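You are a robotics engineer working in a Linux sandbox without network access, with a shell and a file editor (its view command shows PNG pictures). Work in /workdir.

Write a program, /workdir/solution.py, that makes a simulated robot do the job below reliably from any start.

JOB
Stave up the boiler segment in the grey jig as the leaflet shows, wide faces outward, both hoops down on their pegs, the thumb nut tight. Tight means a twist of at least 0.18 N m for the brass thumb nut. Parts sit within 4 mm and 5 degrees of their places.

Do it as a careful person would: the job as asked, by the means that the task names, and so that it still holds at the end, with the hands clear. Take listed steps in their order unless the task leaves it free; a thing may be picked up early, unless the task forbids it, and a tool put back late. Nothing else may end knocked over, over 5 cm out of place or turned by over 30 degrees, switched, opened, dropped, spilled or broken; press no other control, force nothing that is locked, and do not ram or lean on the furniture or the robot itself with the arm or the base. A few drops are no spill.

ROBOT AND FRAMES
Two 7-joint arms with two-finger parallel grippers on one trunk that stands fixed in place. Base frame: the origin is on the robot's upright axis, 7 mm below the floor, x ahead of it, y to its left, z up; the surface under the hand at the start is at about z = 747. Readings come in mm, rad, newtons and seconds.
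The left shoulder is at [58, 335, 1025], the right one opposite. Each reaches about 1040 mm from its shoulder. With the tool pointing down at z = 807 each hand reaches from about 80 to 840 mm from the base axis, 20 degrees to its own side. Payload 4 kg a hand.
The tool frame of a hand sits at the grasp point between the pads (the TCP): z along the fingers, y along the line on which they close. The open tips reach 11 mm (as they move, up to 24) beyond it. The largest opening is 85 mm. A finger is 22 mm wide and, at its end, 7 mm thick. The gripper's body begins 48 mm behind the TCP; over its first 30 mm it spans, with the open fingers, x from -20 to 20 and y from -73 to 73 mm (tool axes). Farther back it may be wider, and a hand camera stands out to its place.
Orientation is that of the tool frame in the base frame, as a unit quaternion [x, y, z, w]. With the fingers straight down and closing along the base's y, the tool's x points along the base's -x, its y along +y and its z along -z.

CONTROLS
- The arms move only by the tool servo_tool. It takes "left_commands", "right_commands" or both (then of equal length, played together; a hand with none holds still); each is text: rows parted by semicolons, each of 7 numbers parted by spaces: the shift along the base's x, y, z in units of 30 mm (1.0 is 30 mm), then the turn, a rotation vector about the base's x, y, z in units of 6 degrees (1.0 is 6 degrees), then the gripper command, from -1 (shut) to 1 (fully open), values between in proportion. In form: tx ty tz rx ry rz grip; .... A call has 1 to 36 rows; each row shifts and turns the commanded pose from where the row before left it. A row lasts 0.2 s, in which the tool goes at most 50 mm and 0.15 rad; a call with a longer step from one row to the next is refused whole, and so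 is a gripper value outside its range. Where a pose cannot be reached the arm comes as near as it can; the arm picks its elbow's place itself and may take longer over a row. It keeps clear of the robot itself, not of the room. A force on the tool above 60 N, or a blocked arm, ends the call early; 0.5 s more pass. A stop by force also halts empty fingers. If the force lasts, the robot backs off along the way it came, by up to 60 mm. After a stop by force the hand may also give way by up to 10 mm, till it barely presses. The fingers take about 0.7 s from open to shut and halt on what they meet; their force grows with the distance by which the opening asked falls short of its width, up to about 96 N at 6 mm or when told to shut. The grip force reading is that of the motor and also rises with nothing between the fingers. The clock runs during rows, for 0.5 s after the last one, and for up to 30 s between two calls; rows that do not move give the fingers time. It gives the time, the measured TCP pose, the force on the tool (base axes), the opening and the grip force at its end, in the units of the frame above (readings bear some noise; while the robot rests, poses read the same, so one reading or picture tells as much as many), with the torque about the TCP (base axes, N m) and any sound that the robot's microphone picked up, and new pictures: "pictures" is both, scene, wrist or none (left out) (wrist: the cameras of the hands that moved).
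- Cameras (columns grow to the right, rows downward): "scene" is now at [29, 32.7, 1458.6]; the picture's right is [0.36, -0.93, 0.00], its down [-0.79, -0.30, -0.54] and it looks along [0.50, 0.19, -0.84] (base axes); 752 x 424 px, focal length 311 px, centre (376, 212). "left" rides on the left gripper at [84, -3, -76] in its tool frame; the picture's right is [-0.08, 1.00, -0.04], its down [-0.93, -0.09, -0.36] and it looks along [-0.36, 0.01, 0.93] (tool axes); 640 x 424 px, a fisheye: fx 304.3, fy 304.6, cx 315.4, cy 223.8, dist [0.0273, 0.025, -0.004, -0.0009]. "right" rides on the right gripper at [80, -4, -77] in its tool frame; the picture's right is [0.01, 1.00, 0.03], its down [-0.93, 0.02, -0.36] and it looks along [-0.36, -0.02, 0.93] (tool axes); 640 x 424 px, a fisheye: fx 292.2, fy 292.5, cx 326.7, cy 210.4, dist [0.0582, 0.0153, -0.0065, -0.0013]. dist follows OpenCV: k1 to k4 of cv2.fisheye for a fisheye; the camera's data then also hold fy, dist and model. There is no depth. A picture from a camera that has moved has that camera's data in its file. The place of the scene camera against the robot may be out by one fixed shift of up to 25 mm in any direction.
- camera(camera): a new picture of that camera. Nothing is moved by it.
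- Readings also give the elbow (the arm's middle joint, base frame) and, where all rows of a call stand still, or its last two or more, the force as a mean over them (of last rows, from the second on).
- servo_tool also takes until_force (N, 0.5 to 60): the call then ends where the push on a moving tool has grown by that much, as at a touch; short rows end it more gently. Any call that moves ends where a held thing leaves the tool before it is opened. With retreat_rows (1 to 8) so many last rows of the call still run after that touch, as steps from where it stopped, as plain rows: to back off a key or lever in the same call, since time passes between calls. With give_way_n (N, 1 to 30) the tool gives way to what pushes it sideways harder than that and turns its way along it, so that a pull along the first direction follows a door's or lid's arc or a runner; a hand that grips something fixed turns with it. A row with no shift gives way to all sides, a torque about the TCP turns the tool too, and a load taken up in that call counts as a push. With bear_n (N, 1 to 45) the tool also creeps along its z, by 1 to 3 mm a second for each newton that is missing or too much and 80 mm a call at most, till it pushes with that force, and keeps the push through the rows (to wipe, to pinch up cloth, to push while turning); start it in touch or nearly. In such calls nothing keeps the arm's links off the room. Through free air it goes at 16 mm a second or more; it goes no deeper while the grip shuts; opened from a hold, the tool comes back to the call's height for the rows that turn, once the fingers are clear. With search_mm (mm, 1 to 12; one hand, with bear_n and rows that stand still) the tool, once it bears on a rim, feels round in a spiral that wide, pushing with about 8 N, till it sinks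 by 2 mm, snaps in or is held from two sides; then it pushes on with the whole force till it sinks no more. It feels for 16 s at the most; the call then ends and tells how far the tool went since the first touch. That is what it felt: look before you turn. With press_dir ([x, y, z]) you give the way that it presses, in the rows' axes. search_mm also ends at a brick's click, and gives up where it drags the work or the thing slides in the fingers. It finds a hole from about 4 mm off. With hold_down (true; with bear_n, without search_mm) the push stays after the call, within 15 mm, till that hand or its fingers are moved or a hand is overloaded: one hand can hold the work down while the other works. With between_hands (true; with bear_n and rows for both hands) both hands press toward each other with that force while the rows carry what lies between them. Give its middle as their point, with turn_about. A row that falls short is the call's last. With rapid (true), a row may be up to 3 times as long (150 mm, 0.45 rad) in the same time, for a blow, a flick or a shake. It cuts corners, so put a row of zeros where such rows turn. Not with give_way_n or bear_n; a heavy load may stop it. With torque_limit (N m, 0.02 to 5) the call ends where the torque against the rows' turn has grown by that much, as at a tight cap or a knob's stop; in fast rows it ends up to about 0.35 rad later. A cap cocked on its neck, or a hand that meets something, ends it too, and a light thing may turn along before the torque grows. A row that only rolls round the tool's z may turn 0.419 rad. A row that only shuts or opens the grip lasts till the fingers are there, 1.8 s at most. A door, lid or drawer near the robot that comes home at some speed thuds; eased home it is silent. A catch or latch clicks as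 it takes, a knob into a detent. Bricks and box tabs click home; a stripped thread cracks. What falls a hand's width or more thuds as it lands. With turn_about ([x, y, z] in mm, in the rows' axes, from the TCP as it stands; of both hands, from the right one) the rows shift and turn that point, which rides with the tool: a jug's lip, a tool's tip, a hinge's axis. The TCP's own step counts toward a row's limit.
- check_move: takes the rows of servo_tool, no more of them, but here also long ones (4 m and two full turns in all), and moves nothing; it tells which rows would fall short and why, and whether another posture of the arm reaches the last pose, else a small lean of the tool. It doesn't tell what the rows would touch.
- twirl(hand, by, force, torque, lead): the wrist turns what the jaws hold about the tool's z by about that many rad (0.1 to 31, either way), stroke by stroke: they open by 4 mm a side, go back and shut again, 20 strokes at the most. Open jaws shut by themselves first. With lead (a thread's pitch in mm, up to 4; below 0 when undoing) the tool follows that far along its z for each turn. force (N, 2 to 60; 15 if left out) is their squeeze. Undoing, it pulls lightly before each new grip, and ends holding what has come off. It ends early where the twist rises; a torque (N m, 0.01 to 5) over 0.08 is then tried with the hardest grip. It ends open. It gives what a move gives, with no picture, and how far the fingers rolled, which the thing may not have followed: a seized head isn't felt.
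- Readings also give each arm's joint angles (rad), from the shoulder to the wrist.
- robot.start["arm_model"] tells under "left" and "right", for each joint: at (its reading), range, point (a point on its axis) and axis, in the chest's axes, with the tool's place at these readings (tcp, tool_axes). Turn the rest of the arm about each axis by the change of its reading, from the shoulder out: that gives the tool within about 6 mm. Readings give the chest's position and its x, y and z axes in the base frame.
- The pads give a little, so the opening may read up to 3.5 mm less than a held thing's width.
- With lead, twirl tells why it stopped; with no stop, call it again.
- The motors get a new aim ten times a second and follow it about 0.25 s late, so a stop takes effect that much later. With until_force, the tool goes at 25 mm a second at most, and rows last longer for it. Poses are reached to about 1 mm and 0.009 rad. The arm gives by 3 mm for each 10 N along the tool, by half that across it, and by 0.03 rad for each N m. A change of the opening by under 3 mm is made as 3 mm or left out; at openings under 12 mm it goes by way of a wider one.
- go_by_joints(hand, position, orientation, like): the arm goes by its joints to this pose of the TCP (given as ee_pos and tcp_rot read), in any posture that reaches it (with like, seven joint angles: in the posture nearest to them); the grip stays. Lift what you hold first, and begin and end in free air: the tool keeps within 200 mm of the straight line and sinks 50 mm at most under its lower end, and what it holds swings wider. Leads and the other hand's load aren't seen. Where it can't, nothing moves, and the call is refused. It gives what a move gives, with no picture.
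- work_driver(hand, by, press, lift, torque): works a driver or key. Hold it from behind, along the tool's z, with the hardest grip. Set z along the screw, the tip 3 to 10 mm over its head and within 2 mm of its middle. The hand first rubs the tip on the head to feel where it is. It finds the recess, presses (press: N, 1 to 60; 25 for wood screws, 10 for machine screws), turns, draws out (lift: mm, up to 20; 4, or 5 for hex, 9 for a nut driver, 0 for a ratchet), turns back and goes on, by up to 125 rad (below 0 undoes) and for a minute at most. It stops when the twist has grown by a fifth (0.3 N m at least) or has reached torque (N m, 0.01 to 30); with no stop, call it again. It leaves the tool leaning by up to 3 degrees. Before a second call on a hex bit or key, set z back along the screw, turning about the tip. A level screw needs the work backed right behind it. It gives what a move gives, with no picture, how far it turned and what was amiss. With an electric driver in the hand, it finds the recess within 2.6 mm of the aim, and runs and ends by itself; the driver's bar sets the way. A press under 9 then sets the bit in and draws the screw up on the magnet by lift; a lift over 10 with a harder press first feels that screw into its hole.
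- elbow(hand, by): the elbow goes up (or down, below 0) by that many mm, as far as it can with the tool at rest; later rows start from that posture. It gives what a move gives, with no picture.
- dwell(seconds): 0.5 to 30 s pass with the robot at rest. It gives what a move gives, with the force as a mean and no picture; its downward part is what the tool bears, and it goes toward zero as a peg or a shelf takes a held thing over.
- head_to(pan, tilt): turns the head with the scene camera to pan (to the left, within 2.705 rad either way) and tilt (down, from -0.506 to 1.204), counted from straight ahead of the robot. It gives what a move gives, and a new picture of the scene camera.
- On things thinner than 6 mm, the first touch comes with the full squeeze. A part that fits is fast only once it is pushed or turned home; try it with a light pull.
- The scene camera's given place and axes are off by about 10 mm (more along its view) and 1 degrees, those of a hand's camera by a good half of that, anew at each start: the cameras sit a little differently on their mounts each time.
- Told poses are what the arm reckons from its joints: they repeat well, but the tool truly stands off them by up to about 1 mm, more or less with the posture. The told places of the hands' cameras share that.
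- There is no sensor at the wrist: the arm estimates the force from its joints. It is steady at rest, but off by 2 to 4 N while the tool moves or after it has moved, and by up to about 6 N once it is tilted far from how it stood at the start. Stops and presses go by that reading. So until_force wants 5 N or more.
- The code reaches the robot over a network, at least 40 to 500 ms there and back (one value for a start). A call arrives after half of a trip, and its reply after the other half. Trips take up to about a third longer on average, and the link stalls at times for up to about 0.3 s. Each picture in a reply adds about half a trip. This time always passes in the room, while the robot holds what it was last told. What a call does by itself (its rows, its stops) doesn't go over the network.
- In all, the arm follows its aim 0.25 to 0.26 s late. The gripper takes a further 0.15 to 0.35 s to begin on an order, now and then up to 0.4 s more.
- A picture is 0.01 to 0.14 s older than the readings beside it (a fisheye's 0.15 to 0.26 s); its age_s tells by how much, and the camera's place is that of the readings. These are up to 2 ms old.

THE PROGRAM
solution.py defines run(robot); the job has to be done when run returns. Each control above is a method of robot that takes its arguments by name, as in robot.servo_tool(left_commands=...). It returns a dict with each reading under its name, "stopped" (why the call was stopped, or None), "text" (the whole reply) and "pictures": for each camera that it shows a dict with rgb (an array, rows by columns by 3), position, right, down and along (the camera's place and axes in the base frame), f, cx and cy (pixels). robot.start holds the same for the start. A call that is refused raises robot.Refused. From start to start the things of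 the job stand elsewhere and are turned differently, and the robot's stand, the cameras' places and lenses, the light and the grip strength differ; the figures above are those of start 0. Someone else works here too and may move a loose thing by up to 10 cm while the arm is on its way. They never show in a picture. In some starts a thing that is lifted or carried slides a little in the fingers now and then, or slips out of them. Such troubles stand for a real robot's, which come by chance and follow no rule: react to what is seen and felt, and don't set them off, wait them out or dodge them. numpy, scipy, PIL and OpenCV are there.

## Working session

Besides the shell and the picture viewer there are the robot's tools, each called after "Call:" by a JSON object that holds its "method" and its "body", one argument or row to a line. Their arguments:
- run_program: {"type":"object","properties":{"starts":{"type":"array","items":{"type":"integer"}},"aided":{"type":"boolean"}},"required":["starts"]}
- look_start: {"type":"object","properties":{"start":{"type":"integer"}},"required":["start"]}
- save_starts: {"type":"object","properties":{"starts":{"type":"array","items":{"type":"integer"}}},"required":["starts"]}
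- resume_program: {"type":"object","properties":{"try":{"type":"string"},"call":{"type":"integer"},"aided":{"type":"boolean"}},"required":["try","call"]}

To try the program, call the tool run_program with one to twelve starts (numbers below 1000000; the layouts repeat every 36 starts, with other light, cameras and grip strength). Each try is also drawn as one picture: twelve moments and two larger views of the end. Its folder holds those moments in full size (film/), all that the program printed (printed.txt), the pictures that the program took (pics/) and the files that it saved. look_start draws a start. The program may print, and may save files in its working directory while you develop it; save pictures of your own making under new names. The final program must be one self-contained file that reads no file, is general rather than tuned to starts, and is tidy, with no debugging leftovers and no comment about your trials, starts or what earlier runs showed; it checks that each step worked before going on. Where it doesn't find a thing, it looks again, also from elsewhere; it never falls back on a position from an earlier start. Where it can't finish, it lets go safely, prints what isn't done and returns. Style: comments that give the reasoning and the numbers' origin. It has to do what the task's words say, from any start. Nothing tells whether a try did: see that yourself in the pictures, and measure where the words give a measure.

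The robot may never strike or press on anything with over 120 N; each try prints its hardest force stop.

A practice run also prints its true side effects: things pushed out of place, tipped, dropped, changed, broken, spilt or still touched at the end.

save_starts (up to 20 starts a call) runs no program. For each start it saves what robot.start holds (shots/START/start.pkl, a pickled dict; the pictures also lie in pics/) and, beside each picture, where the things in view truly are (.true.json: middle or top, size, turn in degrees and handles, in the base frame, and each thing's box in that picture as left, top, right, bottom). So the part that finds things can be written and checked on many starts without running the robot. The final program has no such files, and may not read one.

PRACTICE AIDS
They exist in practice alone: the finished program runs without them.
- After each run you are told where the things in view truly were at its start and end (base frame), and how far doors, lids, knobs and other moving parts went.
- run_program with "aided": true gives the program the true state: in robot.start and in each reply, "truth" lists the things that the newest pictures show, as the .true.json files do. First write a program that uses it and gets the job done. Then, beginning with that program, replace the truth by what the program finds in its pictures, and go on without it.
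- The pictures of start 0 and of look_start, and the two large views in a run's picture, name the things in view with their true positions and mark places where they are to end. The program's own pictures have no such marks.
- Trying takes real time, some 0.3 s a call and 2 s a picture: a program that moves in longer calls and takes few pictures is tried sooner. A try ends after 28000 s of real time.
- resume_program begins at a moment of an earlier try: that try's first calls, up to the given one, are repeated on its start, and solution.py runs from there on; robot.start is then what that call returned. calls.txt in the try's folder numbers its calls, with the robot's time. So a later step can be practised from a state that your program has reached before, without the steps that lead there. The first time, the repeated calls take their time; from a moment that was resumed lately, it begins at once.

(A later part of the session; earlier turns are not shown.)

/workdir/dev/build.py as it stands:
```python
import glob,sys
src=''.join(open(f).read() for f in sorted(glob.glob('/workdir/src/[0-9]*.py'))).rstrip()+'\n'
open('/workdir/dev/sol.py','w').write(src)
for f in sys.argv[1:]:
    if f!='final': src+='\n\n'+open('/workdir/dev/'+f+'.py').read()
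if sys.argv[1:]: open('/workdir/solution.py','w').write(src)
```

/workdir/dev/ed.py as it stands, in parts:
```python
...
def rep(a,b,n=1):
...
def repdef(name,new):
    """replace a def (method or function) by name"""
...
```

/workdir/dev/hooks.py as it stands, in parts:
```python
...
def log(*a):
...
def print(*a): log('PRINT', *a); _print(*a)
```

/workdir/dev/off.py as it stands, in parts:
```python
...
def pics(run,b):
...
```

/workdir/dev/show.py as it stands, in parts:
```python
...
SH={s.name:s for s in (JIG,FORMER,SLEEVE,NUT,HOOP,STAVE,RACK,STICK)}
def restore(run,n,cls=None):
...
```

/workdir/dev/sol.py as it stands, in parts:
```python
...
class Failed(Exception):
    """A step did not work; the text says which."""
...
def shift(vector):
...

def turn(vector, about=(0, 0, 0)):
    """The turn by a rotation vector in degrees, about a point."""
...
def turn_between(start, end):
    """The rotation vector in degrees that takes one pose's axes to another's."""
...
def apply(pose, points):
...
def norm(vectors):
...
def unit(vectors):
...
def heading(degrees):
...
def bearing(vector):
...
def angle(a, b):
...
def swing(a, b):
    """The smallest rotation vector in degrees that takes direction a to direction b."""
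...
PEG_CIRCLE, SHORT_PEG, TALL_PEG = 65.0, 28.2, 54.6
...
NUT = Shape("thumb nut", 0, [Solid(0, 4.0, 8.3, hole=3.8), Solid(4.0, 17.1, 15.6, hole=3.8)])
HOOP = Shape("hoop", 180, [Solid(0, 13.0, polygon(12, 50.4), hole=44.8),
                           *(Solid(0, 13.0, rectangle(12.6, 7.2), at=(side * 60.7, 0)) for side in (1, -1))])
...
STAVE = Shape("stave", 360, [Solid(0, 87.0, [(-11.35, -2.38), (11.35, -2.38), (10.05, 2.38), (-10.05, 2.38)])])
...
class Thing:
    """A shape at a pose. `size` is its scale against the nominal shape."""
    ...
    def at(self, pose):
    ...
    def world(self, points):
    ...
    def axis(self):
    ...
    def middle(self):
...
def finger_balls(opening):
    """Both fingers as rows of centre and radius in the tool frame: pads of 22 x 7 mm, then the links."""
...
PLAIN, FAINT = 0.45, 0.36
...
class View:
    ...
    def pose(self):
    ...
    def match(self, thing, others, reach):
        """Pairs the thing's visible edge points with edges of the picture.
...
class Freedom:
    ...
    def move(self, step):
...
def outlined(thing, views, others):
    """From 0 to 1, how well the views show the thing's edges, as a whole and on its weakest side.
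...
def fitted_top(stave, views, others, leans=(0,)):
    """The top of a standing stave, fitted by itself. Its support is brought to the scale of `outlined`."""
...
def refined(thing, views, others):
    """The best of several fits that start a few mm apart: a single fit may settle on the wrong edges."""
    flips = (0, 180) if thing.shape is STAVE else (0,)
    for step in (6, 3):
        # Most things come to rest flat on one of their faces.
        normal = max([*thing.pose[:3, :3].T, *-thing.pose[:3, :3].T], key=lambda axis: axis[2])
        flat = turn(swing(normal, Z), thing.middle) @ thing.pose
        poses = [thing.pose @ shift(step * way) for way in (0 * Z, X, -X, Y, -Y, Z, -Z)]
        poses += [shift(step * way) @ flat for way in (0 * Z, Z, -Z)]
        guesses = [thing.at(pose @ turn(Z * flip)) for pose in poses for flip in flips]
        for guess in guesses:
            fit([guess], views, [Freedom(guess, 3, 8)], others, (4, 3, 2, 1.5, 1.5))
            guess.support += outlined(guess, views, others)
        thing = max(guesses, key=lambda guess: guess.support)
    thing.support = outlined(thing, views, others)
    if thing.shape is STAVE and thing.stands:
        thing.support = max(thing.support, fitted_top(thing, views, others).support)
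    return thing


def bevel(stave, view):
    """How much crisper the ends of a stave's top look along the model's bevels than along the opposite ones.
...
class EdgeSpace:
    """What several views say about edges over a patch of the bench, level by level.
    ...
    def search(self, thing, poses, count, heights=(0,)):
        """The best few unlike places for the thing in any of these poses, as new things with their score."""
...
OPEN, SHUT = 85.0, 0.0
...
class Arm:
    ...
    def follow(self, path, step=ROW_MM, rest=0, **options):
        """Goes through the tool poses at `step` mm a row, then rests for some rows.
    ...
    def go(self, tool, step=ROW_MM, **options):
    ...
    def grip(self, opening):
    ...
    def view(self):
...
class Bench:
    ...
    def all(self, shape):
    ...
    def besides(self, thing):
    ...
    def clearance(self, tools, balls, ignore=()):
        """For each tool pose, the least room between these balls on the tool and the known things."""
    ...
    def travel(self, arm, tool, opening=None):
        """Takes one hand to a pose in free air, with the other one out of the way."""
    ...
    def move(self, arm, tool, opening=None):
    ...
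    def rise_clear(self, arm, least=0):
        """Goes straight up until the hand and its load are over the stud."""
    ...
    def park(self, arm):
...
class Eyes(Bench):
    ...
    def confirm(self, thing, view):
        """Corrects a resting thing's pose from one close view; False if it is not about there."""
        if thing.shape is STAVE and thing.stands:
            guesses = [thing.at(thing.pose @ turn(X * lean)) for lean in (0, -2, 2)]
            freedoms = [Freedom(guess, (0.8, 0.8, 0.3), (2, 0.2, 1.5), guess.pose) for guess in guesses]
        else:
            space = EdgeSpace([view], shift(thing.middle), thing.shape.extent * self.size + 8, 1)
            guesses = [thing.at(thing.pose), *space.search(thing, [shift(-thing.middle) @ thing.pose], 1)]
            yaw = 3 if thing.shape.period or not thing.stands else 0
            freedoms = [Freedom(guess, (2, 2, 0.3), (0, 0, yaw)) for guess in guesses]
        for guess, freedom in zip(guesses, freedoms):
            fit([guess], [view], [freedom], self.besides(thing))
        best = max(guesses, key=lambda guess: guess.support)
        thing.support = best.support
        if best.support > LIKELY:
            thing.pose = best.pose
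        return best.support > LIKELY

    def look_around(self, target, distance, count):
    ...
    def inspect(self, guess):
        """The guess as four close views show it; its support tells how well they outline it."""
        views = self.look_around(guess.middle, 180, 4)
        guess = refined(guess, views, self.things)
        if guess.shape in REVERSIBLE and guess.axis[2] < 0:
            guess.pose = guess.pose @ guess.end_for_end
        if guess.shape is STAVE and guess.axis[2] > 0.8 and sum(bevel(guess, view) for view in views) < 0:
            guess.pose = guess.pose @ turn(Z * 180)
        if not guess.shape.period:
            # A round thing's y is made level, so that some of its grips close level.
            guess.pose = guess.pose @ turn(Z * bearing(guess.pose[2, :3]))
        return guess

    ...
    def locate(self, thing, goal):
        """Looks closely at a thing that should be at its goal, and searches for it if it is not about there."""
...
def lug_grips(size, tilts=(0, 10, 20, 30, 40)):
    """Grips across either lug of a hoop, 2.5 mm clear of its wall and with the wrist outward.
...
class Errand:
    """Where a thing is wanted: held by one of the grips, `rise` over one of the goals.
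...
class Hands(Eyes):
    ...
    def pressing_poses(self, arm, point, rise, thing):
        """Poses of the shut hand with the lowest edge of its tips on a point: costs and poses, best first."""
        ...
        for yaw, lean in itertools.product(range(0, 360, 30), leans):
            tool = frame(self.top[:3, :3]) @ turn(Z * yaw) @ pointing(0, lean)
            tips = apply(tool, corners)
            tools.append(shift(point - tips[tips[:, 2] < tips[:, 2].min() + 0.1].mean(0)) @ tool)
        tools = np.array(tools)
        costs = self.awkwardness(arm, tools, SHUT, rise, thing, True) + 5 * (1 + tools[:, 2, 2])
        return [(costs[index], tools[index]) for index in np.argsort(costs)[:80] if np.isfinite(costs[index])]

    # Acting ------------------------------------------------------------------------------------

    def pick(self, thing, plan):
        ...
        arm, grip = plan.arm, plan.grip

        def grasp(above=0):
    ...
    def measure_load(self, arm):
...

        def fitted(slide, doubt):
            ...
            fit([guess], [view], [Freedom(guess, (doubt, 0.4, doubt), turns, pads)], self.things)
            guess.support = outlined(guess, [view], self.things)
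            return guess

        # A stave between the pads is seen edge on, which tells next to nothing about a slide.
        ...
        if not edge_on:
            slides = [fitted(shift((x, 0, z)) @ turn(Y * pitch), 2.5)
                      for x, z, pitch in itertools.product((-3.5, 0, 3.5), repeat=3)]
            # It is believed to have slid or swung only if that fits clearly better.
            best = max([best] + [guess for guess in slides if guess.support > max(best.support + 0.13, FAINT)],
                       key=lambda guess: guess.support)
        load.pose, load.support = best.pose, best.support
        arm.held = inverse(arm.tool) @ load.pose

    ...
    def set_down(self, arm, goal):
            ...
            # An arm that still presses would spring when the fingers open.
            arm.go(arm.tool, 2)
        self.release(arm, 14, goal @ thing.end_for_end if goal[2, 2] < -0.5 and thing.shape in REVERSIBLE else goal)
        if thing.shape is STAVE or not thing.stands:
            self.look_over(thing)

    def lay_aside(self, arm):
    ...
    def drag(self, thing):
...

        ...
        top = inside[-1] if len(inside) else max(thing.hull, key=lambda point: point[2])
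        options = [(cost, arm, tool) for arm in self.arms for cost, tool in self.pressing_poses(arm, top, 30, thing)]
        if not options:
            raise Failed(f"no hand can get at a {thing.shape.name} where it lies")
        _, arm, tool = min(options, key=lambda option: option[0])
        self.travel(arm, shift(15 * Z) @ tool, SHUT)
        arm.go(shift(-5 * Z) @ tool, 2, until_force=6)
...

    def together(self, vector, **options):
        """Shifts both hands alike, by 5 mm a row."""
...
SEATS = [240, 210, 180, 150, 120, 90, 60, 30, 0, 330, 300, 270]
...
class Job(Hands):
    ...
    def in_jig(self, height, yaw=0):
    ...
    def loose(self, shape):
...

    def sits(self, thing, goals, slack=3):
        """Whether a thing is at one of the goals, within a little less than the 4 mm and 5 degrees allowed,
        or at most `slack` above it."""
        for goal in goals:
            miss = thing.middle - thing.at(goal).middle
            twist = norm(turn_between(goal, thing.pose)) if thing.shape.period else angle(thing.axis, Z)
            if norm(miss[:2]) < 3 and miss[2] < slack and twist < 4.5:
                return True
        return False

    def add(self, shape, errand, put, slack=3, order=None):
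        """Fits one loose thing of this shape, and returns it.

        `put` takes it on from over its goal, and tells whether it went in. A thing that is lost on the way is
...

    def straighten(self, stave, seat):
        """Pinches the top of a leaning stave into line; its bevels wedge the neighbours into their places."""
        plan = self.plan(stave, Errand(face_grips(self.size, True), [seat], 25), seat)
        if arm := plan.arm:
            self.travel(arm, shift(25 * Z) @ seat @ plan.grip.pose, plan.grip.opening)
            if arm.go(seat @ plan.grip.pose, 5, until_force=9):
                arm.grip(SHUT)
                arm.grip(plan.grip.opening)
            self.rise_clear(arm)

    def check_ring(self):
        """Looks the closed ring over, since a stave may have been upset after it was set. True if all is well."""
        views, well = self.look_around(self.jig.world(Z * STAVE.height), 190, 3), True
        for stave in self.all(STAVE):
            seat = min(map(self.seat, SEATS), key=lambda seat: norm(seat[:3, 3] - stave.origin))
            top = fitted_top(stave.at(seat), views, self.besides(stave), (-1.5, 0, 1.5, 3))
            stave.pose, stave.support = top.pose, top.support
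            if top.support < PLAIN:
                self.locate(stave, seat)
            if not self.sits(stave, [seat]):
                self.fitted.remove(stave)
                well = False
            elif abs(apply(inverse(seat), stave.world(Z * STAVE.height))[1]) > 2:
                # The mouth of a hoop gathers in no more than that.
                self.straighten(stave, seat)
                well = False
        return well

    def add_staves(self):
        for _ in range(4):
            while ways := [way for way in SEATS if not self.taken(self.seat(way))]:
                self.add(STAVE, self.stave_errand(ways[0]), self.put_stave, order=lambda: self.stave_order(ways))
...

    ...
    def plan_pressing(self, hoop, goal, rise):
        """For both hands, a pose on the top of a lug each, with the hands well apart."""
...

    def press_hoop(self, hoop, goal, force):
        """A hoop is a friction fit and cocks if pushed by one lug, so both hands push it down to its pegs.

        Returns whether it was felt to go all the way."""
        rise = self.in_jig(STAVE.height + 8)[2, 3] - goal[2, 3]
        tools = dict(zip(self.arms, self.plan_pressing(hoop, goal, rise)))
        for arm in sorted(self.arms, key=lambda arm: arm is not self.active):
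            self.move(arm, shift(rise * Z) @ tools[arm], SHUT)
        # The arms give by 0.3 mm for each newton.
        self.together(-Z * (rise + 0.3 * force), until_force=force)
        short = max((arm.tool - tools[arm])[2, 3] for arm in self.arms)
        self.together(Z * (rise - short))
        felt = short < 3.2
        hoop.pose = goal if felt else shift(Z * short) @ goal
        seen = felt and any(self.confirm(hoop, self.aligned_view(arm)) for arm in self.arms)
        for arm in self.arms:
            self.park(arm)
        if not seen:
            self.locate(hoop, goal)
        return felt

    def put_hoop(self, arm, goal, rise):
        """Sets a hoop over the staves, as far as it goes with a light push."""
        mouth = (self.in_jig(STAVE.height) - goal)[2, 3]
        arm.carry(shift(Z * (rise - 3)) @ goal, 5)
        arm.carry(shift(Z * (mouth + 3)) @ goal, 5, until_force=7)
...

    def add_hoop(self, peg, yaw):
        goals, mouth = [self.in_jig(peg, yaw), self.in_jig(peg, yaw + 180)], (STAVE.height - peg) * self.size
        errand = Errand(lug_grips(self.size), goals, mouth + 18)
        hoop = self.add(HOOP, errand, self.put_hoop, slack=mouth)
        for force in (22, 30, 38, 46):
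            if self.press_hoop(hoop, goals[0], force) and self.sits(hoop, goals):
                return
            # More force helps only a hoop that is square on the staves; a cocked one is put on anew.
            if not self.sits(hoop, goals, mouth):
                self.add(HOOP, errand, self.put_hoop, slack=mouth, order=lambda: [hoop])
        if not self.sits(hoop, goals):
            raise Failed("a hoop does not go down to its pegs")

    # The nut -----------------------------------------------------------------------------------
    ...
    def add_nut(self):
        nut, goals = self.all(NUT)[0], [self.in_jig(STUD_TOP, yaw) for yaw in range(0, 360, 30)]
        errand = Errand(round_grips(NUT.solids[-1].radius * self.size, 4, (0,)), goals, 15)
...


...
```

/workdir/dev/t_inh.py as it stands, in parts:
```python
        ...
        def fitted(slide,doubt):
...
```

```bash
cd /workdir/dev && cat > /tmp/t.py <<'E'
from ed import *
rep('''            guess.support = outlined(guess, [view], self.things)
            return guess
''','''            _, _, misses, weights = view.match(guess, self.things, 1.5)
            guess.support = weights @ np.exp(-misses ** 2) / (len(misses) + 25)
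            return guess
''')
rep('''            slides = [fitted(shift((x, 0, z)) @ turn(Y * pitch), 2.5)
                      for x, z, pitch in itertools.product((-3.5, 0, 3.5), repeat=3)]
            # It is believed to have slid or swung only if that fits clearly better.
            best = max([best] + [guess for guess in slides if guess.support > max(best.support + 0.13, FAINT)],
                       key=lambda guess: guess.support)
''','''            slides = itertools.product((-4, 0, 4), (-4, 0, 4, 8, 12), (-6, 0, 6))
            slid = max((fitted(shift((x, 0, z)) @ turn(Y * pitch), 3) for x, z, pitch in slides),
                       key=lambda guess: guess.support)
            # It is believed to have slid or swung only if that fits better than chance can make it.
            if slid.support > best.support + 0.12:
                best = slid
''')
rep('''            space = EdgeSpace([view], shift(thing.middle), thing.shape.extent * self.size + 8, 1)
            guesses = [thing.at(thing.pose), *space.search(thing, [shift(-thing.middle) @ thing.pose], 1)]
''','''            guesses = [thing.at(shift(4 * way) @ thing.pose) for way in (0 * Z, *map(heading, range(0, 360, 60)))]
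''')
rep('''        best = max(guesses, key=lambda guess: guess.support)
        thing.support = best.support
''','''        best = max(guesses, key=lambda guess: guess.support + 0.05 * (guess is guesses[0]))
        thing.support = best.support
''')
rep('''        poses += [shift(step * way) @ flat for way in (0 * Z, Z, -Z)]
''','''        poses += [shift(step * way) @ flat for way in (0 * Z, Z, -Z)]
        poses += [turn(1.5 * step * way, thing.middle) @ thing.pose for way in (X, -X, Y, -Y) if thing.shape is HOOP]
''')
rep('''            arm.go(arm.tool, 2)
''','''            arm.go(arm.tool, 2)
        if thing.shape is STAVE:
            # It topples at 3 degrees, so the pads stay close beside it until it has settled.
            arm.grip(arm.width + 3.5)
''')
repdef('straighten','''    def straighten(self, stave, seat):
        """Tips a stave back that leans outward or inward, with the side of the shut fingers."""
        way = seat[:3, 1] * np.sign(seat[:3, 1] @ stave.axis)
        start = stave.world(Z * (STAVE.height - 11)) + 14 * way
        options = [(cost, arm, tool) for arm in self.arms for cost, tool in self.pressing_poses(arm, start, 25, None)]
        if not options:
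            return
        _, arm, tool = min(options, key=lambda option: option[0])
        self.travel(arm, shift(25 * Z) @ tool, SHUT)
        stave.pose = seat
        stroke = np.array([shift(-way * far) @ tool for far in np.arange(0, 20, 0.5)])
        if arm.go(tool, 5, until_force=9):
            # From a mm off, the stave falls upright by itself.
            arm.follow([stroke[np.argmax(self.clearance(stroke, finger_balls(SHUT)) < 0.8)]], 1.5, rest=2)
            arm.go(tool, 3)
        self.rise_clear(arm)
''')
repdef('check_ring','''    def check_ring(self):
        """Looks the closed ring over, since a stave may have been upset after it was set. True if all is well."""
        views, leaning = self.look_around(self.jig.world(Z * STAVE.height), 190, 3), []
        for stave in self.all(STAVE):
            seat = min(map(self.seat, SEATS), key=lambda seat: norm(seat[:3, 3] - stave.origin))
            top = fitted_top(stave.at(seat), views, self.besides(stave), (-2, 0, 2, 4, 6))
            stave.pose, stave.support = top.pose, top.support
            if top.support < PLAIN:
                self.locate(stave, seat)
            if not self.sits(stave, [seat]):
                self.fitted.remove(stave)
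            elif abs(seat[:3, 1] @ (stave.world(Z * STAVE.height) - seat[:3, 3])) > 2:
                # The mouth of a hoop gathers in no more than these 2 mm.
                leaning.append((stave, seat))
        for stave, seat in sorted(leaning, key=lambda pair: pair[0].axis @ pair[1][:3, 1]):
            self.straighten(stave, seat)
        return not leaning and not self.loose(STAVE)
''')
repdef('sits','''    def sits(self, thing, goals, slack=3):
        """Whether a thing is at one of the goals, within a little less than the 4 mm and 5 degrees allowed,
        or at most `slack` above it.

        A stave may lean by 7 degrees with its foot in the groove, until the hoops hold it."""
        point, lean = (0 * Z, 8) if thing.shape is STAVE else (thing.shape.middle, 4.5)
        for goal in goals:
            miss = thing.world(point) - thing.at(goal).world(point)
            twist = norm(turn_between(goal, thing.pose)) if thing.shape.period else angle(thing.axis, Z)
            if norm(miss[:2]) < 3 and miss[2] < slack and twist < lean:
                return True
        return False
''')
rep('''    def add_staves(self):
''','''    def add_staves(self):
        """Fills the open seats and sees to it that all staves stand straight."""
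''')
repdef('press_hoop','''    def press_hoop(self, hoop, goal, force):
        """A hoop is a snug fit and cocks if pushed by one lug, so both hands push it down to its pegs."""
        rise = self.in_jig(STAVE.height + 8)[2, 3] - goal[2, 3]
        tools = dict(zip(self.arms, self.plan_pressing(hoop, goal, rise)))
        for arm in sorted(self.arms, key=lambda arm: arm is not self.active):
            self.move(arm, shift(rise * Z) @ tools[arm], SHUT)
        # The arms give by 0.3 mm for each newton.
        self.together(-Z * (rise + 0.3 * force), until_force=force)
        shorts = [(arm.tool - tools[arm])[2, 3] for arm in self.arms]
        self.together(Z * (rise - min(shorts)))
        for arm in self.arms:
            self.park(arm)
        hoop.pose = shift(Z * np.mean(shorts)) @ goal
        self.locate(hoop, goal)

    def level_hoop(self, hoop):
        """Presses the high side of a cocked hoop down until it is as low as the middle."""
        uphill = -unit(hoop.axis * (1, 1, 0))
        point = hoop.world(Z * HOOP.height) + 52 * self.size * apply(turn(swing(Z, hoop.axis)), uphill)
        arm, tool = self.pressing_hand(point, 20, hoop)
        if arm:
            self.travel(arm, shift(20 * Z) @ tool, SHUT)
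            arm.go(shift(Z * (hoop.world(Z * HOOP.height) - point)[2] - 3 * Z) @ tool, 3, until_force=14)
            self.rise_clear(arm)
''')
repdef('add_hoop','''    def add_hoop(self, peg, yaw):
        goals, mouth = [self.in_jig(peg, yaw), self.in_jig(peg, yaw + 180)], (STAVE.height - peg) * self.size
        self.add_staves()
        hoop = self.add(HOOP, Errand(lug_grips(self.size), goals, mouth + 18), self.put_hoop, slack=mouth)
        for force in (22, 22, 34, 46):
            self.press_hoop(hoop, goals[0], force)
            if self.sits(hoop, goals, 2.2):
                break
            if angle(hoop.axis, Z) > 3:
                self.level_hoop(hoop)
        if not self.sits(hoop, goals):
            raise Failed("a hoop does not go down to its pegs")
''')
rep('''        options = [(cost, arm, tool) for arm in self.arms for cost, tool in self.pressing_poses(arm, start, 25, None)]
        if not options:
            return
        _, arm, tool = min(options, key=lambda option: option[0])
''','''        arm, tool = self.pressing_hand(start, 25, None)
        if not arm:
            return
''')
rep('''        options = [(cost, arm, tool) for arm in self.arms for cost, tool in self.pressing_poses(arm, top, 30, thing)]
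        if not options:
            raise Failed(f"no hand can get at a {thing.shape.name} where it lies")
        _, arm, tool = min(options, key=lambda option: option[0])
''','''        arm, tool = self.pressing_hand(top, 30, thing)
        if not arm:
            raise Failed(f"no hand can get at a {thing.shape.name} where it lies")
''')
rep('''    # Acting ---''','''    def pressing_hand(self, point, rise, thing):
        """The arm that best presses on a point and its pose; None for both if neither can."""
        options = [(cost, arm, tool) for arm in self.arms
                   for cost, tool in self.pressing_poses(arm, point, rise, thing)]
        return min(options, key=lambda option: option[0], default=(0, None, None))[1:]

    # Acting ---''')
rep('''        nut, goals = self.all(NUT)[0],''','''        self.add_staves()
        nut, goals = self.all(NUT)[0],''')
E
python3 - < /tmp/t.py && python3 build.py && cat > /tmp/t.py <<'E'
from show import *
# can every stave be straightened / hoop levelled?
for run,n in (('019_start14',440),('019_start14',469),('019_start2',505),('017_start7',478),('017_start3',345)):
    b=restore(run,n); out=''
    for a in b.arms: a.load=None
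    for lean in (5,-5):
      for s in b.all(STAVE):
        seat=min(map(b.seat,SEATS),key=lambda p:norm(p[:3,3]-s.origin)); s.pose=seat@turn(X*lean)
        way = seat[:3, 1] * np.sign(seat[:3, 1] @ s.axis); arm,tool=b.pressing_hand(s.world(Z*76)+14*way,25,None); s.pose=seat
        if arm:
            st=np.array([shift(-way*f)@tool for f in np.arange(0,20,.5)]); out+=' %s%.0f/%.0f'%(arm.side[0],angle(tool[:3,2],-Z),np.argmax(b.clearance(st,finger_balls(0))<.8)*.5)
        else: out+=' -'
      out+=' |'
    for peg,yaw in ((SHORT_PEG,90),(TALL_PEG,0)):
      for ax in (X,-X,Y,-Y):
        h=Thing(HOOP,b.in_jig(peg+(8 if ax[1] else 0),yaw)@turn(7*ax),b.size); up=-unit(h.axis*(1,1,0)); arm,tool=b.pressing_hand(h.world(Z*13)+52*b.size*apply(turn(swing(Z,h.axis)),up),20,h); out+=' '+(arm.side[0]+'%.0f'%angle(tool[:3,2],-Z) if arm else '-')
    print(out)
E
python3 - < /tmp/t.py
```

```text
 r12/16 r12/16 r12/16 r12/16 r12/16 r12/16 r12/16 r12/16 r12/16 r12/16 r12/16 r12/16 | r0/0 r0/0 r0/0 r0/0 r0/0 r0/0 r0/0 r0/0 r0/0 r0/0 l0/0 l0/0 | - - l12 r12 r12 r12 r12 r12
 r12/16 r12/16 r12/16 r12/16 r12/16 r12/16 r12/16 r12/16 r12/16 r12/16 r12/16 r12/16 | - - - - - - - - - - - - | - - l12 r12 r12 r12 r12 r12
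 l12/17 l12/17 l12/17 l12/17 l12/17 l12/17 l12/17 l12/17 l12/17 l12/17 l12/17 l12/17 | - - - - - - - - - - - - | - - l12 l12 l12 l12 l12 l12
 l12/17 l12/17 l12/17 l12/17 l12/17 r12/16 l12/17 l12/17 l12/17 l12/17 l12/17 l12/17 | - - - - - - - - - - - - | - - l12 r12 l12 l12 l12 l12
 l12/16 r12/16 l12/16 l12/16 l12/16 l12/16 l12/16 l12/16 l12/16 l12/16 l12/16 l12/16 | - - - - - - - - - - - - | - - l12 l12 l12 l12 l12 l12
```

```bash
cd /workdir/dev && cat > /tmp/t.py <<'E'
from ed import *
repdef('straighten','''    def straighten(self, stave, seat):
        """Tips a stave back that leans outward or inward, with the side of the shut fingers."""
        way = seat[:3, 1] * np.sign(seat[:3, 1] @ stave.axis)
        arm, tool = self.pressing_hand([stave.world(Z * (STAVE.height - 9)) + 14 * way], 25, None)
        if not arm:
            return
        self.travel(arm, shift(25 * Z) @ tool, SHUT)
        stave.pose = seat
        stroke = np.array([shift(-way * far) @ tool for far in np.arange(0, 26, 0.5)])
        gaps = self.clearance(stroke, finger_balls(SHUT), [other for other in self.things if other.shape is not STAVE])
        if arm.go(tool, 5, until_force=9):
            # From a mm off, the stave falls upright by itself.
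            arm.go(stroke[np.argmax(gaps < 0.8)], 1.5, rest=2)
            arm.go(tool, 3)
        self.rise_clear(arm)
''')
repdef('pressing_hand','''    def pressing_hand(self, points, rise, thing):
        """The arm that best presses on one of the points and its pose; None for both if neither can."""
        options = [(cost, arm, tool) for arm in self.arms for point in points
                   for cost, tool in self.pressing_poses(arm, point, rise, thing)]
        return min(options, key=lambda option: option[0], default=(0, None, None))[1:]
''')
rep("self.pressing_hand(top, 30, thing)","self.pressing_hand([top], 30, thing)")
repdef('level_hoop','''    def level_hoop(self, hoop):
        """Presses the high side of a cocked hoop down until it is as low as the middle."""
        middle, uphill = hoop.world(Z * HOOP.height), bearing(hoop.pose[2, :3])
        points = hoop.world([52 * heading(uphill + aside) + Z * HOOP.height for aside in (0, -25, 25)])
        arm, tool = self.pressing_hand(points, 20, hoop)
        if arm:
            self.travel(arm, shift(20 * Z) @ tool, SHUT)
            arm.go(shift(Z * (middle[2] - points[0, 2] - 2)) @ tool, 3, until_force=14)
            self.rise_clear(arm)
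''')
rep('''        if guess.shape is STAVE and guess.axis[2] > 0.8 and sum(bevel(guess, view) for view in views) < 0:
            guess.pose = guess.pose @ turn(Z * 180)
''','''        if guess.shape is STAVE and guess.axis[2] > 0.8:
            # In the ring its neighbours hide its bevels, but it came there with the wide face out.
            inward = (self.jig.origin - guess.origin) * (1, 1, 0)
            in_ring = guess.axis[2] > 0.98 and norm(inward) < PEG_CIRCLE
            if (inward @ guess.pose[:3, 1] if in_ring else sum(bevel(guess, view) for view in views)) < 0:
                guess.pose = guess.pose @ turn(Z * 180)
''')
E
python3 - < /tmp/t.py && python3 build.py hooks slide && cat > /tmp/t.py <<'E'
from show import *
# replay all non-stave confirms with the new code
W=[]
for run in ('017_start3','017_start7','019_start2','019_start8','019_start20'):
  n=0; o=''
  for l in open(f'/workdir/runs/{run}/log.txt'):
    if l[0]=='#': n=int(l.split()[0][1:])
    m=re.search(r'confirm (.*) (\S+) (\[.*\])',l)
    if m and m[1]!='stave':
        b=restore(run,n); v=pics(run,b)[n](); t=min(b.all(SH[m[1]]),key=lambda t:norm(t.middle-v.tool[:3,3])); p=t.pose.copy(); b.confirm(t,v)
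        d=norm((t.pose-p)[:3,3]); d0=norm(np.array(eval(m[3]))[:3])
        if abs(d-d0)>.6 or t.support<.55: o+=f' {n}{m[1][:2]} {m[2]}>{t.support:.2f} {d0:.1f}>{d:.1f};'
  print(run,o)
E
python3 - < /tmp/t.py
```

```text
017_start3  385th 0.03>0.03 0.0>0.0;
017_start7 
019_start2  524ho 0.68>0.48 17.4>0.5; 528ho 0.44>0.17 21.6>0.0;
019_start8  582ho 0.61>0.42 19.2>0.0; 586ho 0.8>0.16 22.7>0.0;
019_start20  482ho 0.43>0.45 0.7>0.5;
```

```bash
cd /workdir; ls; ls runs | tail -20; wc -l src/*.py; cat dev/build.py; cat dev/sm
```

```text
dev
pics
runs
shots
solution.py
src
start0
015_start9
016_start0
016_start10
016_start14
016_start16
016_start3
016_start4
016_start7
016_start8
017_start0
017_start10
017_start3
017_start4
017_start7
017_start8
018_start2
019_start14
019_start2
019_start20
019_start8
   327 src/1_shapes.py
   307 src/2_vision.py
   178 src/3_arm.py
   263 src/4_bench.py
   201 src/5_find.py
   348 src/6_hand.py
   350 src/7_job.py
    14 src/9_run.py
  1988 total
import glob,sys
src=''.join(open(f).read() for f in sorted(glob.glob('/workdir/src/[0-9]*.py'))).rstrip()+'\n'
open('/workdir/dev/sol.py','w').write(src)
for f in sys.argv[1:]:
    if f!='final': src+='\n\n'+open('/workdir/dev/'+f+'.py').read()
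if sys.argv[1:]: open('/workdir/solution.py','w').write(src)
#!/bin/bash
python3 /workdir/dev/sm.py "$@" | sed -e 's/STOP(#[0-9]* \([a-z_]*\)\/[a-z_]* \(heard: thud \)\?stopped in row [0-9]* ([a-z]* hand): /(\1 \2/g' -e 's/the held thing left[^)]*/SLIP/' | awk '!(/^  I / && /true/ && $5>0.5)' | cut -c1-210
```

```bash
cd /workdir; cat src/7_job.py src/9_run.py
```

```text
# ----------------------------------------------------------------------------------------------
# The job
# ----------------------------------------------------------------------------------------------

# Where the staves go, as bearings in the jig. The leaflet has the left six first, then the right six.
# In this order each has one neighbour, and the ring is closed at the front, which is easiest to reach.
SEATS = [240, 210, 180, 150, 120, 90, 60, 30, 0, 330, 300, 270]
# A stave's middle when its wide face is against the ring.
STAVE_CIRCLE = 41.2
# The nut has to hold 0.18 N m; half as much again covers the error of the arm's torque reading.
# The stud is an M8, with a pitch of 1.25 mm.
TORQUE, PITCH = 0.27, 1.25


class Job(Hands):
    """The steps of the leaflet."""

    def in_jig(self, height, yaw=0):
        return self.jig.pose @ shift(Z * height * self.size) @ turn(Z * yaw)

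    def seat(self, way):
        return self.in_jig(0, way + 90) @ shift(-Y * STAVE_CIRCLE * self.size)

    def loose(self, shape):
        return [thing for thing in self.all(shape) if thing not in self.fitted]

    def sits(self, thing, goals, slack=3):
        """Whether a thing is at one of the goals, within a little less than the 4 mm and 5 degrees allowed,
        or at most `slack` above it.

        A stave may lean by 7 degrees with its foot in the groove, until the hoops hold it."""
        point, lean = (0 * Z, 8) if thing.shape is STAVE else (thing.shape.middle, 4.5)
        for goal in goals:
            miss = thing.world(point) - thing.at(goal).world(point)
            twist = norm(turn_between(goal, thing.pose)) if thing.shape.period else angle(thing.axis, Z)
            if norm(miss[:2]) < 3 and miss[2] < slack and twist < lean:
                return True
        return False

    def add(self, shape, errand, put, slack=3, order=None):
        """Fits one loose thing of this shape, and returns it.

        `put` takes it on from over its goal, and tells whether it went in. A thing that is lost on the way is
        looked for and taken anew, and so is one that does not go in. `order` tells which to try first."""
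        under_way = []
        for _ in range(14):
            things = under_way or (order() if order else sorted(self.loose(shape), key=lambda thing: self.plan(thing, errand).cost))
            thing, plan, direct = self.next_move(things, errand)
            under_way = []
            try:
                if not plan:
                    self.drag(thing)
                elif self.attempt(thing, plan, errand.rise, put if direct else None):
                    break
                else:
                    under_way = [thing]
            except Lost as loss:
                self.rise_clear(self.active)
                self.search_for(thing, loss.place, errand.goals)
                if self.sits(thing, errand.goals, slack):
                    break
        else:
            raise Failed(f"a {shape.name} could not be brought to its place")
        self.fitted.append(thing)
        return thing

    def attempt(self, thing, plan, rise, put):
        """Carries out one plan; without `put` the thing is only set down. Returns whether it is fitted."""
        arm = plan.arm
        try:
            self.pick(thing, plan)
            if not put:
                self.set_down(arm, plan.goal)
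                return False
            self.travel(arm, shift(rise * Z) @ plan.goal @ plan.grip.pose)
            for _ in range(2):
                self.measure_load(arm)
                if put(arm, plan.goal, rise):
                    return True
                arm.nudge(Z * (plan.goal[2, 3] + rise - arm.carried[2, 3]), 8, rest=2)
        except Failed as failure:
            print(f"Trying again, since {failure}.")
        if arm.load:
            self.lay_aside(arm)
        return False

    def check_seated(self, arm, thing, goal, felt):
        """One picture will do for a thing that was felt to go all the way down; else it is looked at closely."""
        if not (felt and self.confirm(thing, self.aligned_view(arm)) and self.sits(thing, [goal])):
            self.look_over(thing)
            if not self.sits(thing, [goal]):
                raise Lost(thing.middle)

    def lower(self, arm, goal, force=10):
        """Lowers the load toward just under the goal until it bears; returns how far it stays above."""
        arm.carry(shift(-3 * Z) @ goal, 4, until_force=force)
        return arm.carried[2, 3] - goal[2, 3]

    def feel_in(self, arm, force, width):
        arm.follow([], rest=3, bear_n=force, search_mm=width, press_dir=[0, 0, -1])

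    # The formers and the sleeve ----------------------------------------------------------------

    def slide_on(self, arm, goal, rise):
        """Lowers a former or the sleeve over the stud and the post, feeling for the way where it catches."""
        thing, mouth = arm.load, (self.in_jig(POST_TOP) - goal)[2, 3]
        arm.carry(shift(Z * (rise - 3)) @ goal, 5)
        arm.carry(shift(Z * (mouth + 3)) @ goal, 5, until_force=8)
        for _ in range(4):
            # Nothing catches in the last 7 mm, so a thing that seems to has slid in the fingers.
            if (short := self.lower(arm, goal)) < 7:
                break
            self.feel_in(arm, 10, 4)
        else:
            return False
        self.release(arm, 12, goal)
        self.check_seated(arm, thing, goal, short < 2.5)
        return True

    def add_to_post(self, shape, height, floor, tilts):
        grips = round_grips(shape.solids[-1].radius * self.size, floor, tilts)
        goals = [self.in_jig(height, yaw) for yaw in range(0, 360, 30)]
        self.add(shape, Errand(grips, goals, (STUD_TOP - height) * self.size + 12), self.slide_on)

    def add_lower_former(self):
        # With the hand upright, the stud would meet the palm before the former is down.
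        self.add_to_post(FORMER, 0, DISC_TOP * self.size + 1.7, (30, 36, 42))

    def add_sleeve(self):
        self.add_to_post(SLEEVE, FORMER.height, SLEEVE.height * self.size - 18, (0, 15, 30, 40))

    def add_upper_former(self):
        self.add_to_post(FORMER, FORMER.height + SLEEVE.height, DISC_TOP * self.size + 1.7, (0, 15, 30, 40))

    # The staves --------------------------------------------------------------------------------

    def taken(self, seat):
        return any(norm(stave.origin - seat[:3, 3]) < 8 for stave in self.all(STAVE) if stave in self.fitted)

    def closes_gap(self, seat):
        """Whether the seat on the side from which a stave comes in is already taken."""
        return self.taken(turn(Z * -30, self.jig.origin) @ seat)

    def stave_errand(self, way):
        last = way == SEATS[-1] or self.closes_gap(self.seat(way))
        return Errand(face_grips(self.size, last), [self.seat(way)], STAVE.height * self.size + 14)

    def put_stave(self, arm, seat, rise):
        """Brings a stave in from outside like a keystone, then feels its foot into the groove.

        The groove between the ring and the lower former is only 0.7 mm wider than the stave. The ring is
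        4 mm higher than the former, so the foot goes down over the former and is drawn out against the ring."""
        stave, aside = arm.load, 0 if self.closes_gap(seat) else -3

        def by(along, inward, up):
            return seat @ shift((along, inward, up))

        ring, disc = RING_TOP * self.size, DISC_TOP * self.size
        arm.carry(by(aside, -5, rise - 4), 8)
        if not arm.carry(by(aside, -5, ring + 7), 5, until_force=9):
            return False
        arm.carry(by(0, 1.3, ring + 5), 3)
        arm.carry(by(0, 1.3, disc + 1.2), 2, until_force=8)
        arm.carry(by(0, -0.3, disc + 0.8), 2)
        # The last one goes down leaning outward, so that the inner pad passes its neighbours.
        home = by(0, -0.3, 0) @ turn(X * (0 if aside else 1.2), Z * disc)
        short = self.lower(arm, home, 14)
        if short > disc - 1.5:
            self.feel_in(arm, 6, 2)
            short = self.lower(arm, home, 14)
        if short > disc - 1.5:
            return False
        self.release(arm, 8, seat)
        self.check_seated(arm, stave, seat, short < 2.5)
        return True

    def stave_order(self, ways):
        """The loose staves in the order in which to try them for the first of these seats.

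        Staves are shared out over all the open seats, so that no far stave is left for a far seat. A fallen
        one waits until the racks are empty and it is easy to get at, unless it is in the way."""
        def in_the_way(stave):
            return norm((stave.hull - self.jig.origin)[:, :2]).min() < PEG_CIRCLE - 10

        standing = [stave for stave in self.loose(STAVE) if stave.stands]
        if standing:
            errands = [self.stave_errand(way) for way in ways[:len(standing)]]
            costs = [[min(self.plan(stave, errand).cost, 12) for stave in standing] for errand in errands]
            standing = [standing[index] for index in linear_sum_assignment(costs)[1]]
        return sorted(standing + [stave for stave in self.loose(STAVE) if not stave.stands], key=in_the_way, reverse=True)

    def straighten(self, stave, seat):
        """Tips a stave back that leans outward or inward, with the side of the shut fingers."""
        way = seat[:3, 1] * np.sign(seat[:3, 1] @ stave.axis)
        arm, tool = self.pressing_hand([stave.world(Z * (STAVE.height - 9)) + 14 * way], 25, None)
        if not arm:
            return
        self.travel(arm, shift(25 * Z) @ tool, SHUT)
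        stave.pose = seat
        stroke = np.array([shift(-way * far) @ tool for far in np.arange(0, 26, 0.5)])
        gaps = self.clearance(stroke, finger_balls(SHUT), [other for other in self.things if other.shape is not STAVE])
        if arm.go(tool, 5, until_force=9):
            # From a mm off, the stave falls upright by itself.
            arm.go(stroke[np.argmax(gaps < 0.8)], 1.5, rest=2)
            arm.go(tool, 3)
        self.rise_clear(arm)

    def check_ring(self):
        """Looks the closed ring over, since a stave may have been upset after it was set. True if all is well."""
        views, leaning = self.look_around(self.jig.world(Z * STAVE.height), 190, 3), []
        for stave in self.all(STAVE):
            seat = min(map(self.seat, SEATS), key=lambda seat: norm(seat[:3, 3] - stave.origin))
            top = fitted_top(stave.at(seat), views, self.besides(stave), (-2, 0, 2, 4, 6))
            stave.pose, stave.support = top.pose, top.support
            if top.support < PLAIN:
                self.locate(stave, seat)
            if not self.sits(stave, [seat]):
                self.fitted.remove(stave)
            elif abs(seat[:3, 1] @ (stave.world(Z * STAVE.height) - seat[:3, 3])) > 2:
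                # The mouth of a hoop gathers in no more than these 2 mm.
                leaning.append((stave, seat))
        for stave, seat in sorted(leaning, key=lambda pair: pair[0].axis @ pair[1][:3, 1]):
            self.straighten(stave, seat)
        return not leaning and not self.loose(STAVE)

    def add_staves(self):
        """Fills the open seats and sees to it that all staves stand straight."""
        for _ in range(4):
            while ways := [way for way in SEATS if not self.taken(self.seat(way))]:
                self.add(STAVE, self.stave_errand(ways[0]), self.put_stave, order=lambda: self.stave_order(ways))
            if self.check_ring():
                return
        if self.loose(STAVE):
            raise Failed("the staves do not stay in their seats")

    # The hoops ---------------------------------------------------------------------------------

    def plan_pressing(self, hoop, goal, rise):
        """For both hands, a pose on the top of a lug each, with the hands well apart."""
        lugs = hoop.at(goal).world([(side * PEG_CIRCLE, 0, HOOP.height) for side in (1, -1)])
        best = np.inf, None
        for points in (lugs, lugs[::-1]):
            options = [self.pressing_poses(arm, point, rise, hoop) for arm, point in zip(self.arms, points)]
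            for (left_cost, left), (right_cost, right) in itertools.product(*options):
                gaps = norm(apply(left, BODY_BALLS[:, :3])[:, None] - apply(right, BODY_BALLS[:, :3]))
                wrists = apply(left, -HAND * Z) - apply(right, -HAND * Z)
                cost = (left_cost + right_cost + 3 * ramp(np.min(gaps - BODY_BALLS[:, 3:] - BODY_BALLS[:, 3]), 90, 35)
                        + 3 * ramp(wrists[1], 260, 120))
                best = min(best, (cost, (left, right)), key=lambda option: option[0])
        if best[1] is None:
            raise Failed("the hands cannot reach both lugs of a hoop")
        return best[1]

    def press_hoop(self, hoop, goal, force):
        """A hoop is a snug fit and cocks if pushed by one lug, so both hands push it down to its pegs."""
        rise = self.in_jig(STAVE.height + 8)[2, 3] - goal[2, 3]
        tools = dict(zip(self.arms, self.plan_pressing(hoop, goal, rise)))
        for arm in sorted(self.arms, key=lambda arm: arm is not self.active):
            self.move(arm, shift(rise * Z) @ tools[arm], SHUT)
        # The arms give by 0.3 mm for each newton.
        self.together(-Z * (rise + 0.3 * force), until_force=force)
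        shorts = [(arm.tool - tools[arm])[2, 3] for arm in self.arms]
        self.together(Z * (rise - min(shorts)))
        for arm in self.arms:
            self.park(arm)
        hoop.pose = shift(Z * np.mean(shorts)) @ goal
        self.locate(hoop, goal)

    def level_hoop(self, hoop):
        """Presses the high side of a cocked hoop down until it is as low as the middle."""
        middle, uphill = hoop.world(Z * HOOP.height), bearing(hoop.pose[2, :3])
        points = hoop.world([52 * heading(uphill + aside) + Z * HOOP.height for aside in (0, -25, 25)])
        arm, tool = self.pressing_hand(points, 20, hoop)
        if arm:
            self.travel(arm, shift(20 * Z) @ tool, SHUT)
            arm.go(shift(Z * (middle[2] - points[0, 2] - 2)) @ tool, 3, until_force=14)
            self.rise_clear(arm)

    def put_hoop(self, arm, goal, rise):
        """Sets a hoop over the staves, as far as it goes with a light push."""
        mouth = (self.in_jig(STAVE.height) - goal)[2, 3]
        arm.carry(shift(Z * (rise - 3)) @ goal, 5)
        arm.carry(shift(Z * (mouth + 3)) @ goal, 5, until_force=7)
        if self.lower(arm, goal, 6) > mouth - 6:
            # It is either snug at the mouth, or has slid in the fingers and rides on the staves' tops.
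            self.measure_load(arm)
            miss = (arm.carried - goal)[:3, 3]
            if norm(miss[:2]) > 2 or miss[2] > mouth + 5:
                return False
        self.release(arm, 12, arm.carried)
        return True

    def add_hoop(self, peg, yaw):
        goals, mouth = [self.in_jig(peg, yaw), self.in_jig(peg, yaw + 180)], (STAVE.height - peg) * self.size
        self.add_staves()
        hoop = self.add(HOOP, Errand(lug_grips(self.size), goals, mouth + 18), self.put_hoop, slack=mouth)
        for force in (22, 22, 34, 46):
            self.press_hoop(hoop, goals[0], force)
            if self.sits(hoop, goals, 2.2):
                break
            if angle(hoop.axis, Z) > 3:
                self.level_hoop(hoop)
        if not self.sits(hoop, goals):
            raise Failed("a hoop does not go down to its pegs")

    # The nut -----------------------------------------------------------------------------------

    def put_nut(self, arm, goal, rise):
        """Sets the nut on the stud; it sinks by about 7 mm before its thread takes."""
        arm.carry(shift(Z * rise / 4) @ goal, 4)
        arm.carry(shift(-Z * 12) @ goal, 2, until_force=7)
        if arm.carried[2, 3] > goal[2, 3] - 3:
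            self.feel_in(arm, 8, 4)
        return arm.carried[2, 3] < goal[2, 3] - 2

    def screw_down(self, nut, errand):
        """Turns the nut with the wrist's roll, whose axis has to be the stud's. True if it came tight."""
        arm, home = self.active, self.in_jig(2 * FORMER.height + SLEEVE.height)
        if arm.load and (norm((arm.tool - home)[:2, 3]) > 2 or angle(arm.tool[:3, 2], -Z) > 2):
            self.release(arm, 12, arm.carried)
        if not arm.load:
            nut.pose = shift(Z * (nut.pose - home)[2, 3]) @ home
            plan = self.plan(nut, errand)
            if not (arm := plan.arm):
                raise Failed("no hand can take the nut on the stud")
            self.travel(arm, shift(30 * Z) @ nut.pose @ plan.grip.pose, plan.grip.opening)
            arm.go(nut.pose @ plan.grip.pose, 5, until_force=9)
        arm.load, nut.pose, self.things = None, home, [*self.besides(nut), nut]
        for _ in range(6):
            reply = self.link.call("twirl", hand=arm.side, by=31, force=20, torque=TORQUE, lead=PITCH)
            if tight := "torque asked" in (reply["stopped"] or ""):
                break
        arm.aim, arm.opening = arm.tool, arm.width
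        self.rise_clear(arm, 45)
        if not self.confirm(nut, self.aligned_view(arm)):
            self.locate(nut, home)
        return tight and self.sits(nut, [home])

    def add_nut(self):
        self.add_staves()
        nut, goals = self.all(NUT)[0], [self.in_jig(STUD_TOP, yaw) for yaw in range(0, 360, 30)]
        errand = Errand(round_grips(NUT.solids[-1].radius * self.size, 4, (0,)), goals, 15)
        for _ in range(3):
            if not self.sits(nut, goals, -2):
                self.add(NUT, errand, self.put_nut, slack=-2, order=lambda: [nut])
            if self.screw_down(nut, errand):
                return
        raise Failed("the nut did not screw down tight")


def run(robot):
    job = Job(robot)
    steps = [("finding the kit", job.survey), ("the lower former", job.add_lower_former),
             ("the sleeve", job.add_sleeve), ("the staves", job.add_staves),
             ("the upper former", job.add_upper_former),
             ("the hoop on the short pegs", lambda: job.add_hoop(SHORT_PEG, 90)),
             ("the hoop on the tall pegs", lambda: job.add_hoop(TALL_PEG, 0)), ("the thumb nut", job.add_nut)]
    try:
        while steps:
            steps[0][1]()
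            steps.pop(0)
    except Failed as failure:
        print(f"Stopped, since {failure}. Not done: {', '.join(name for name, _ in steps)}.")
    job.stand_back()
```

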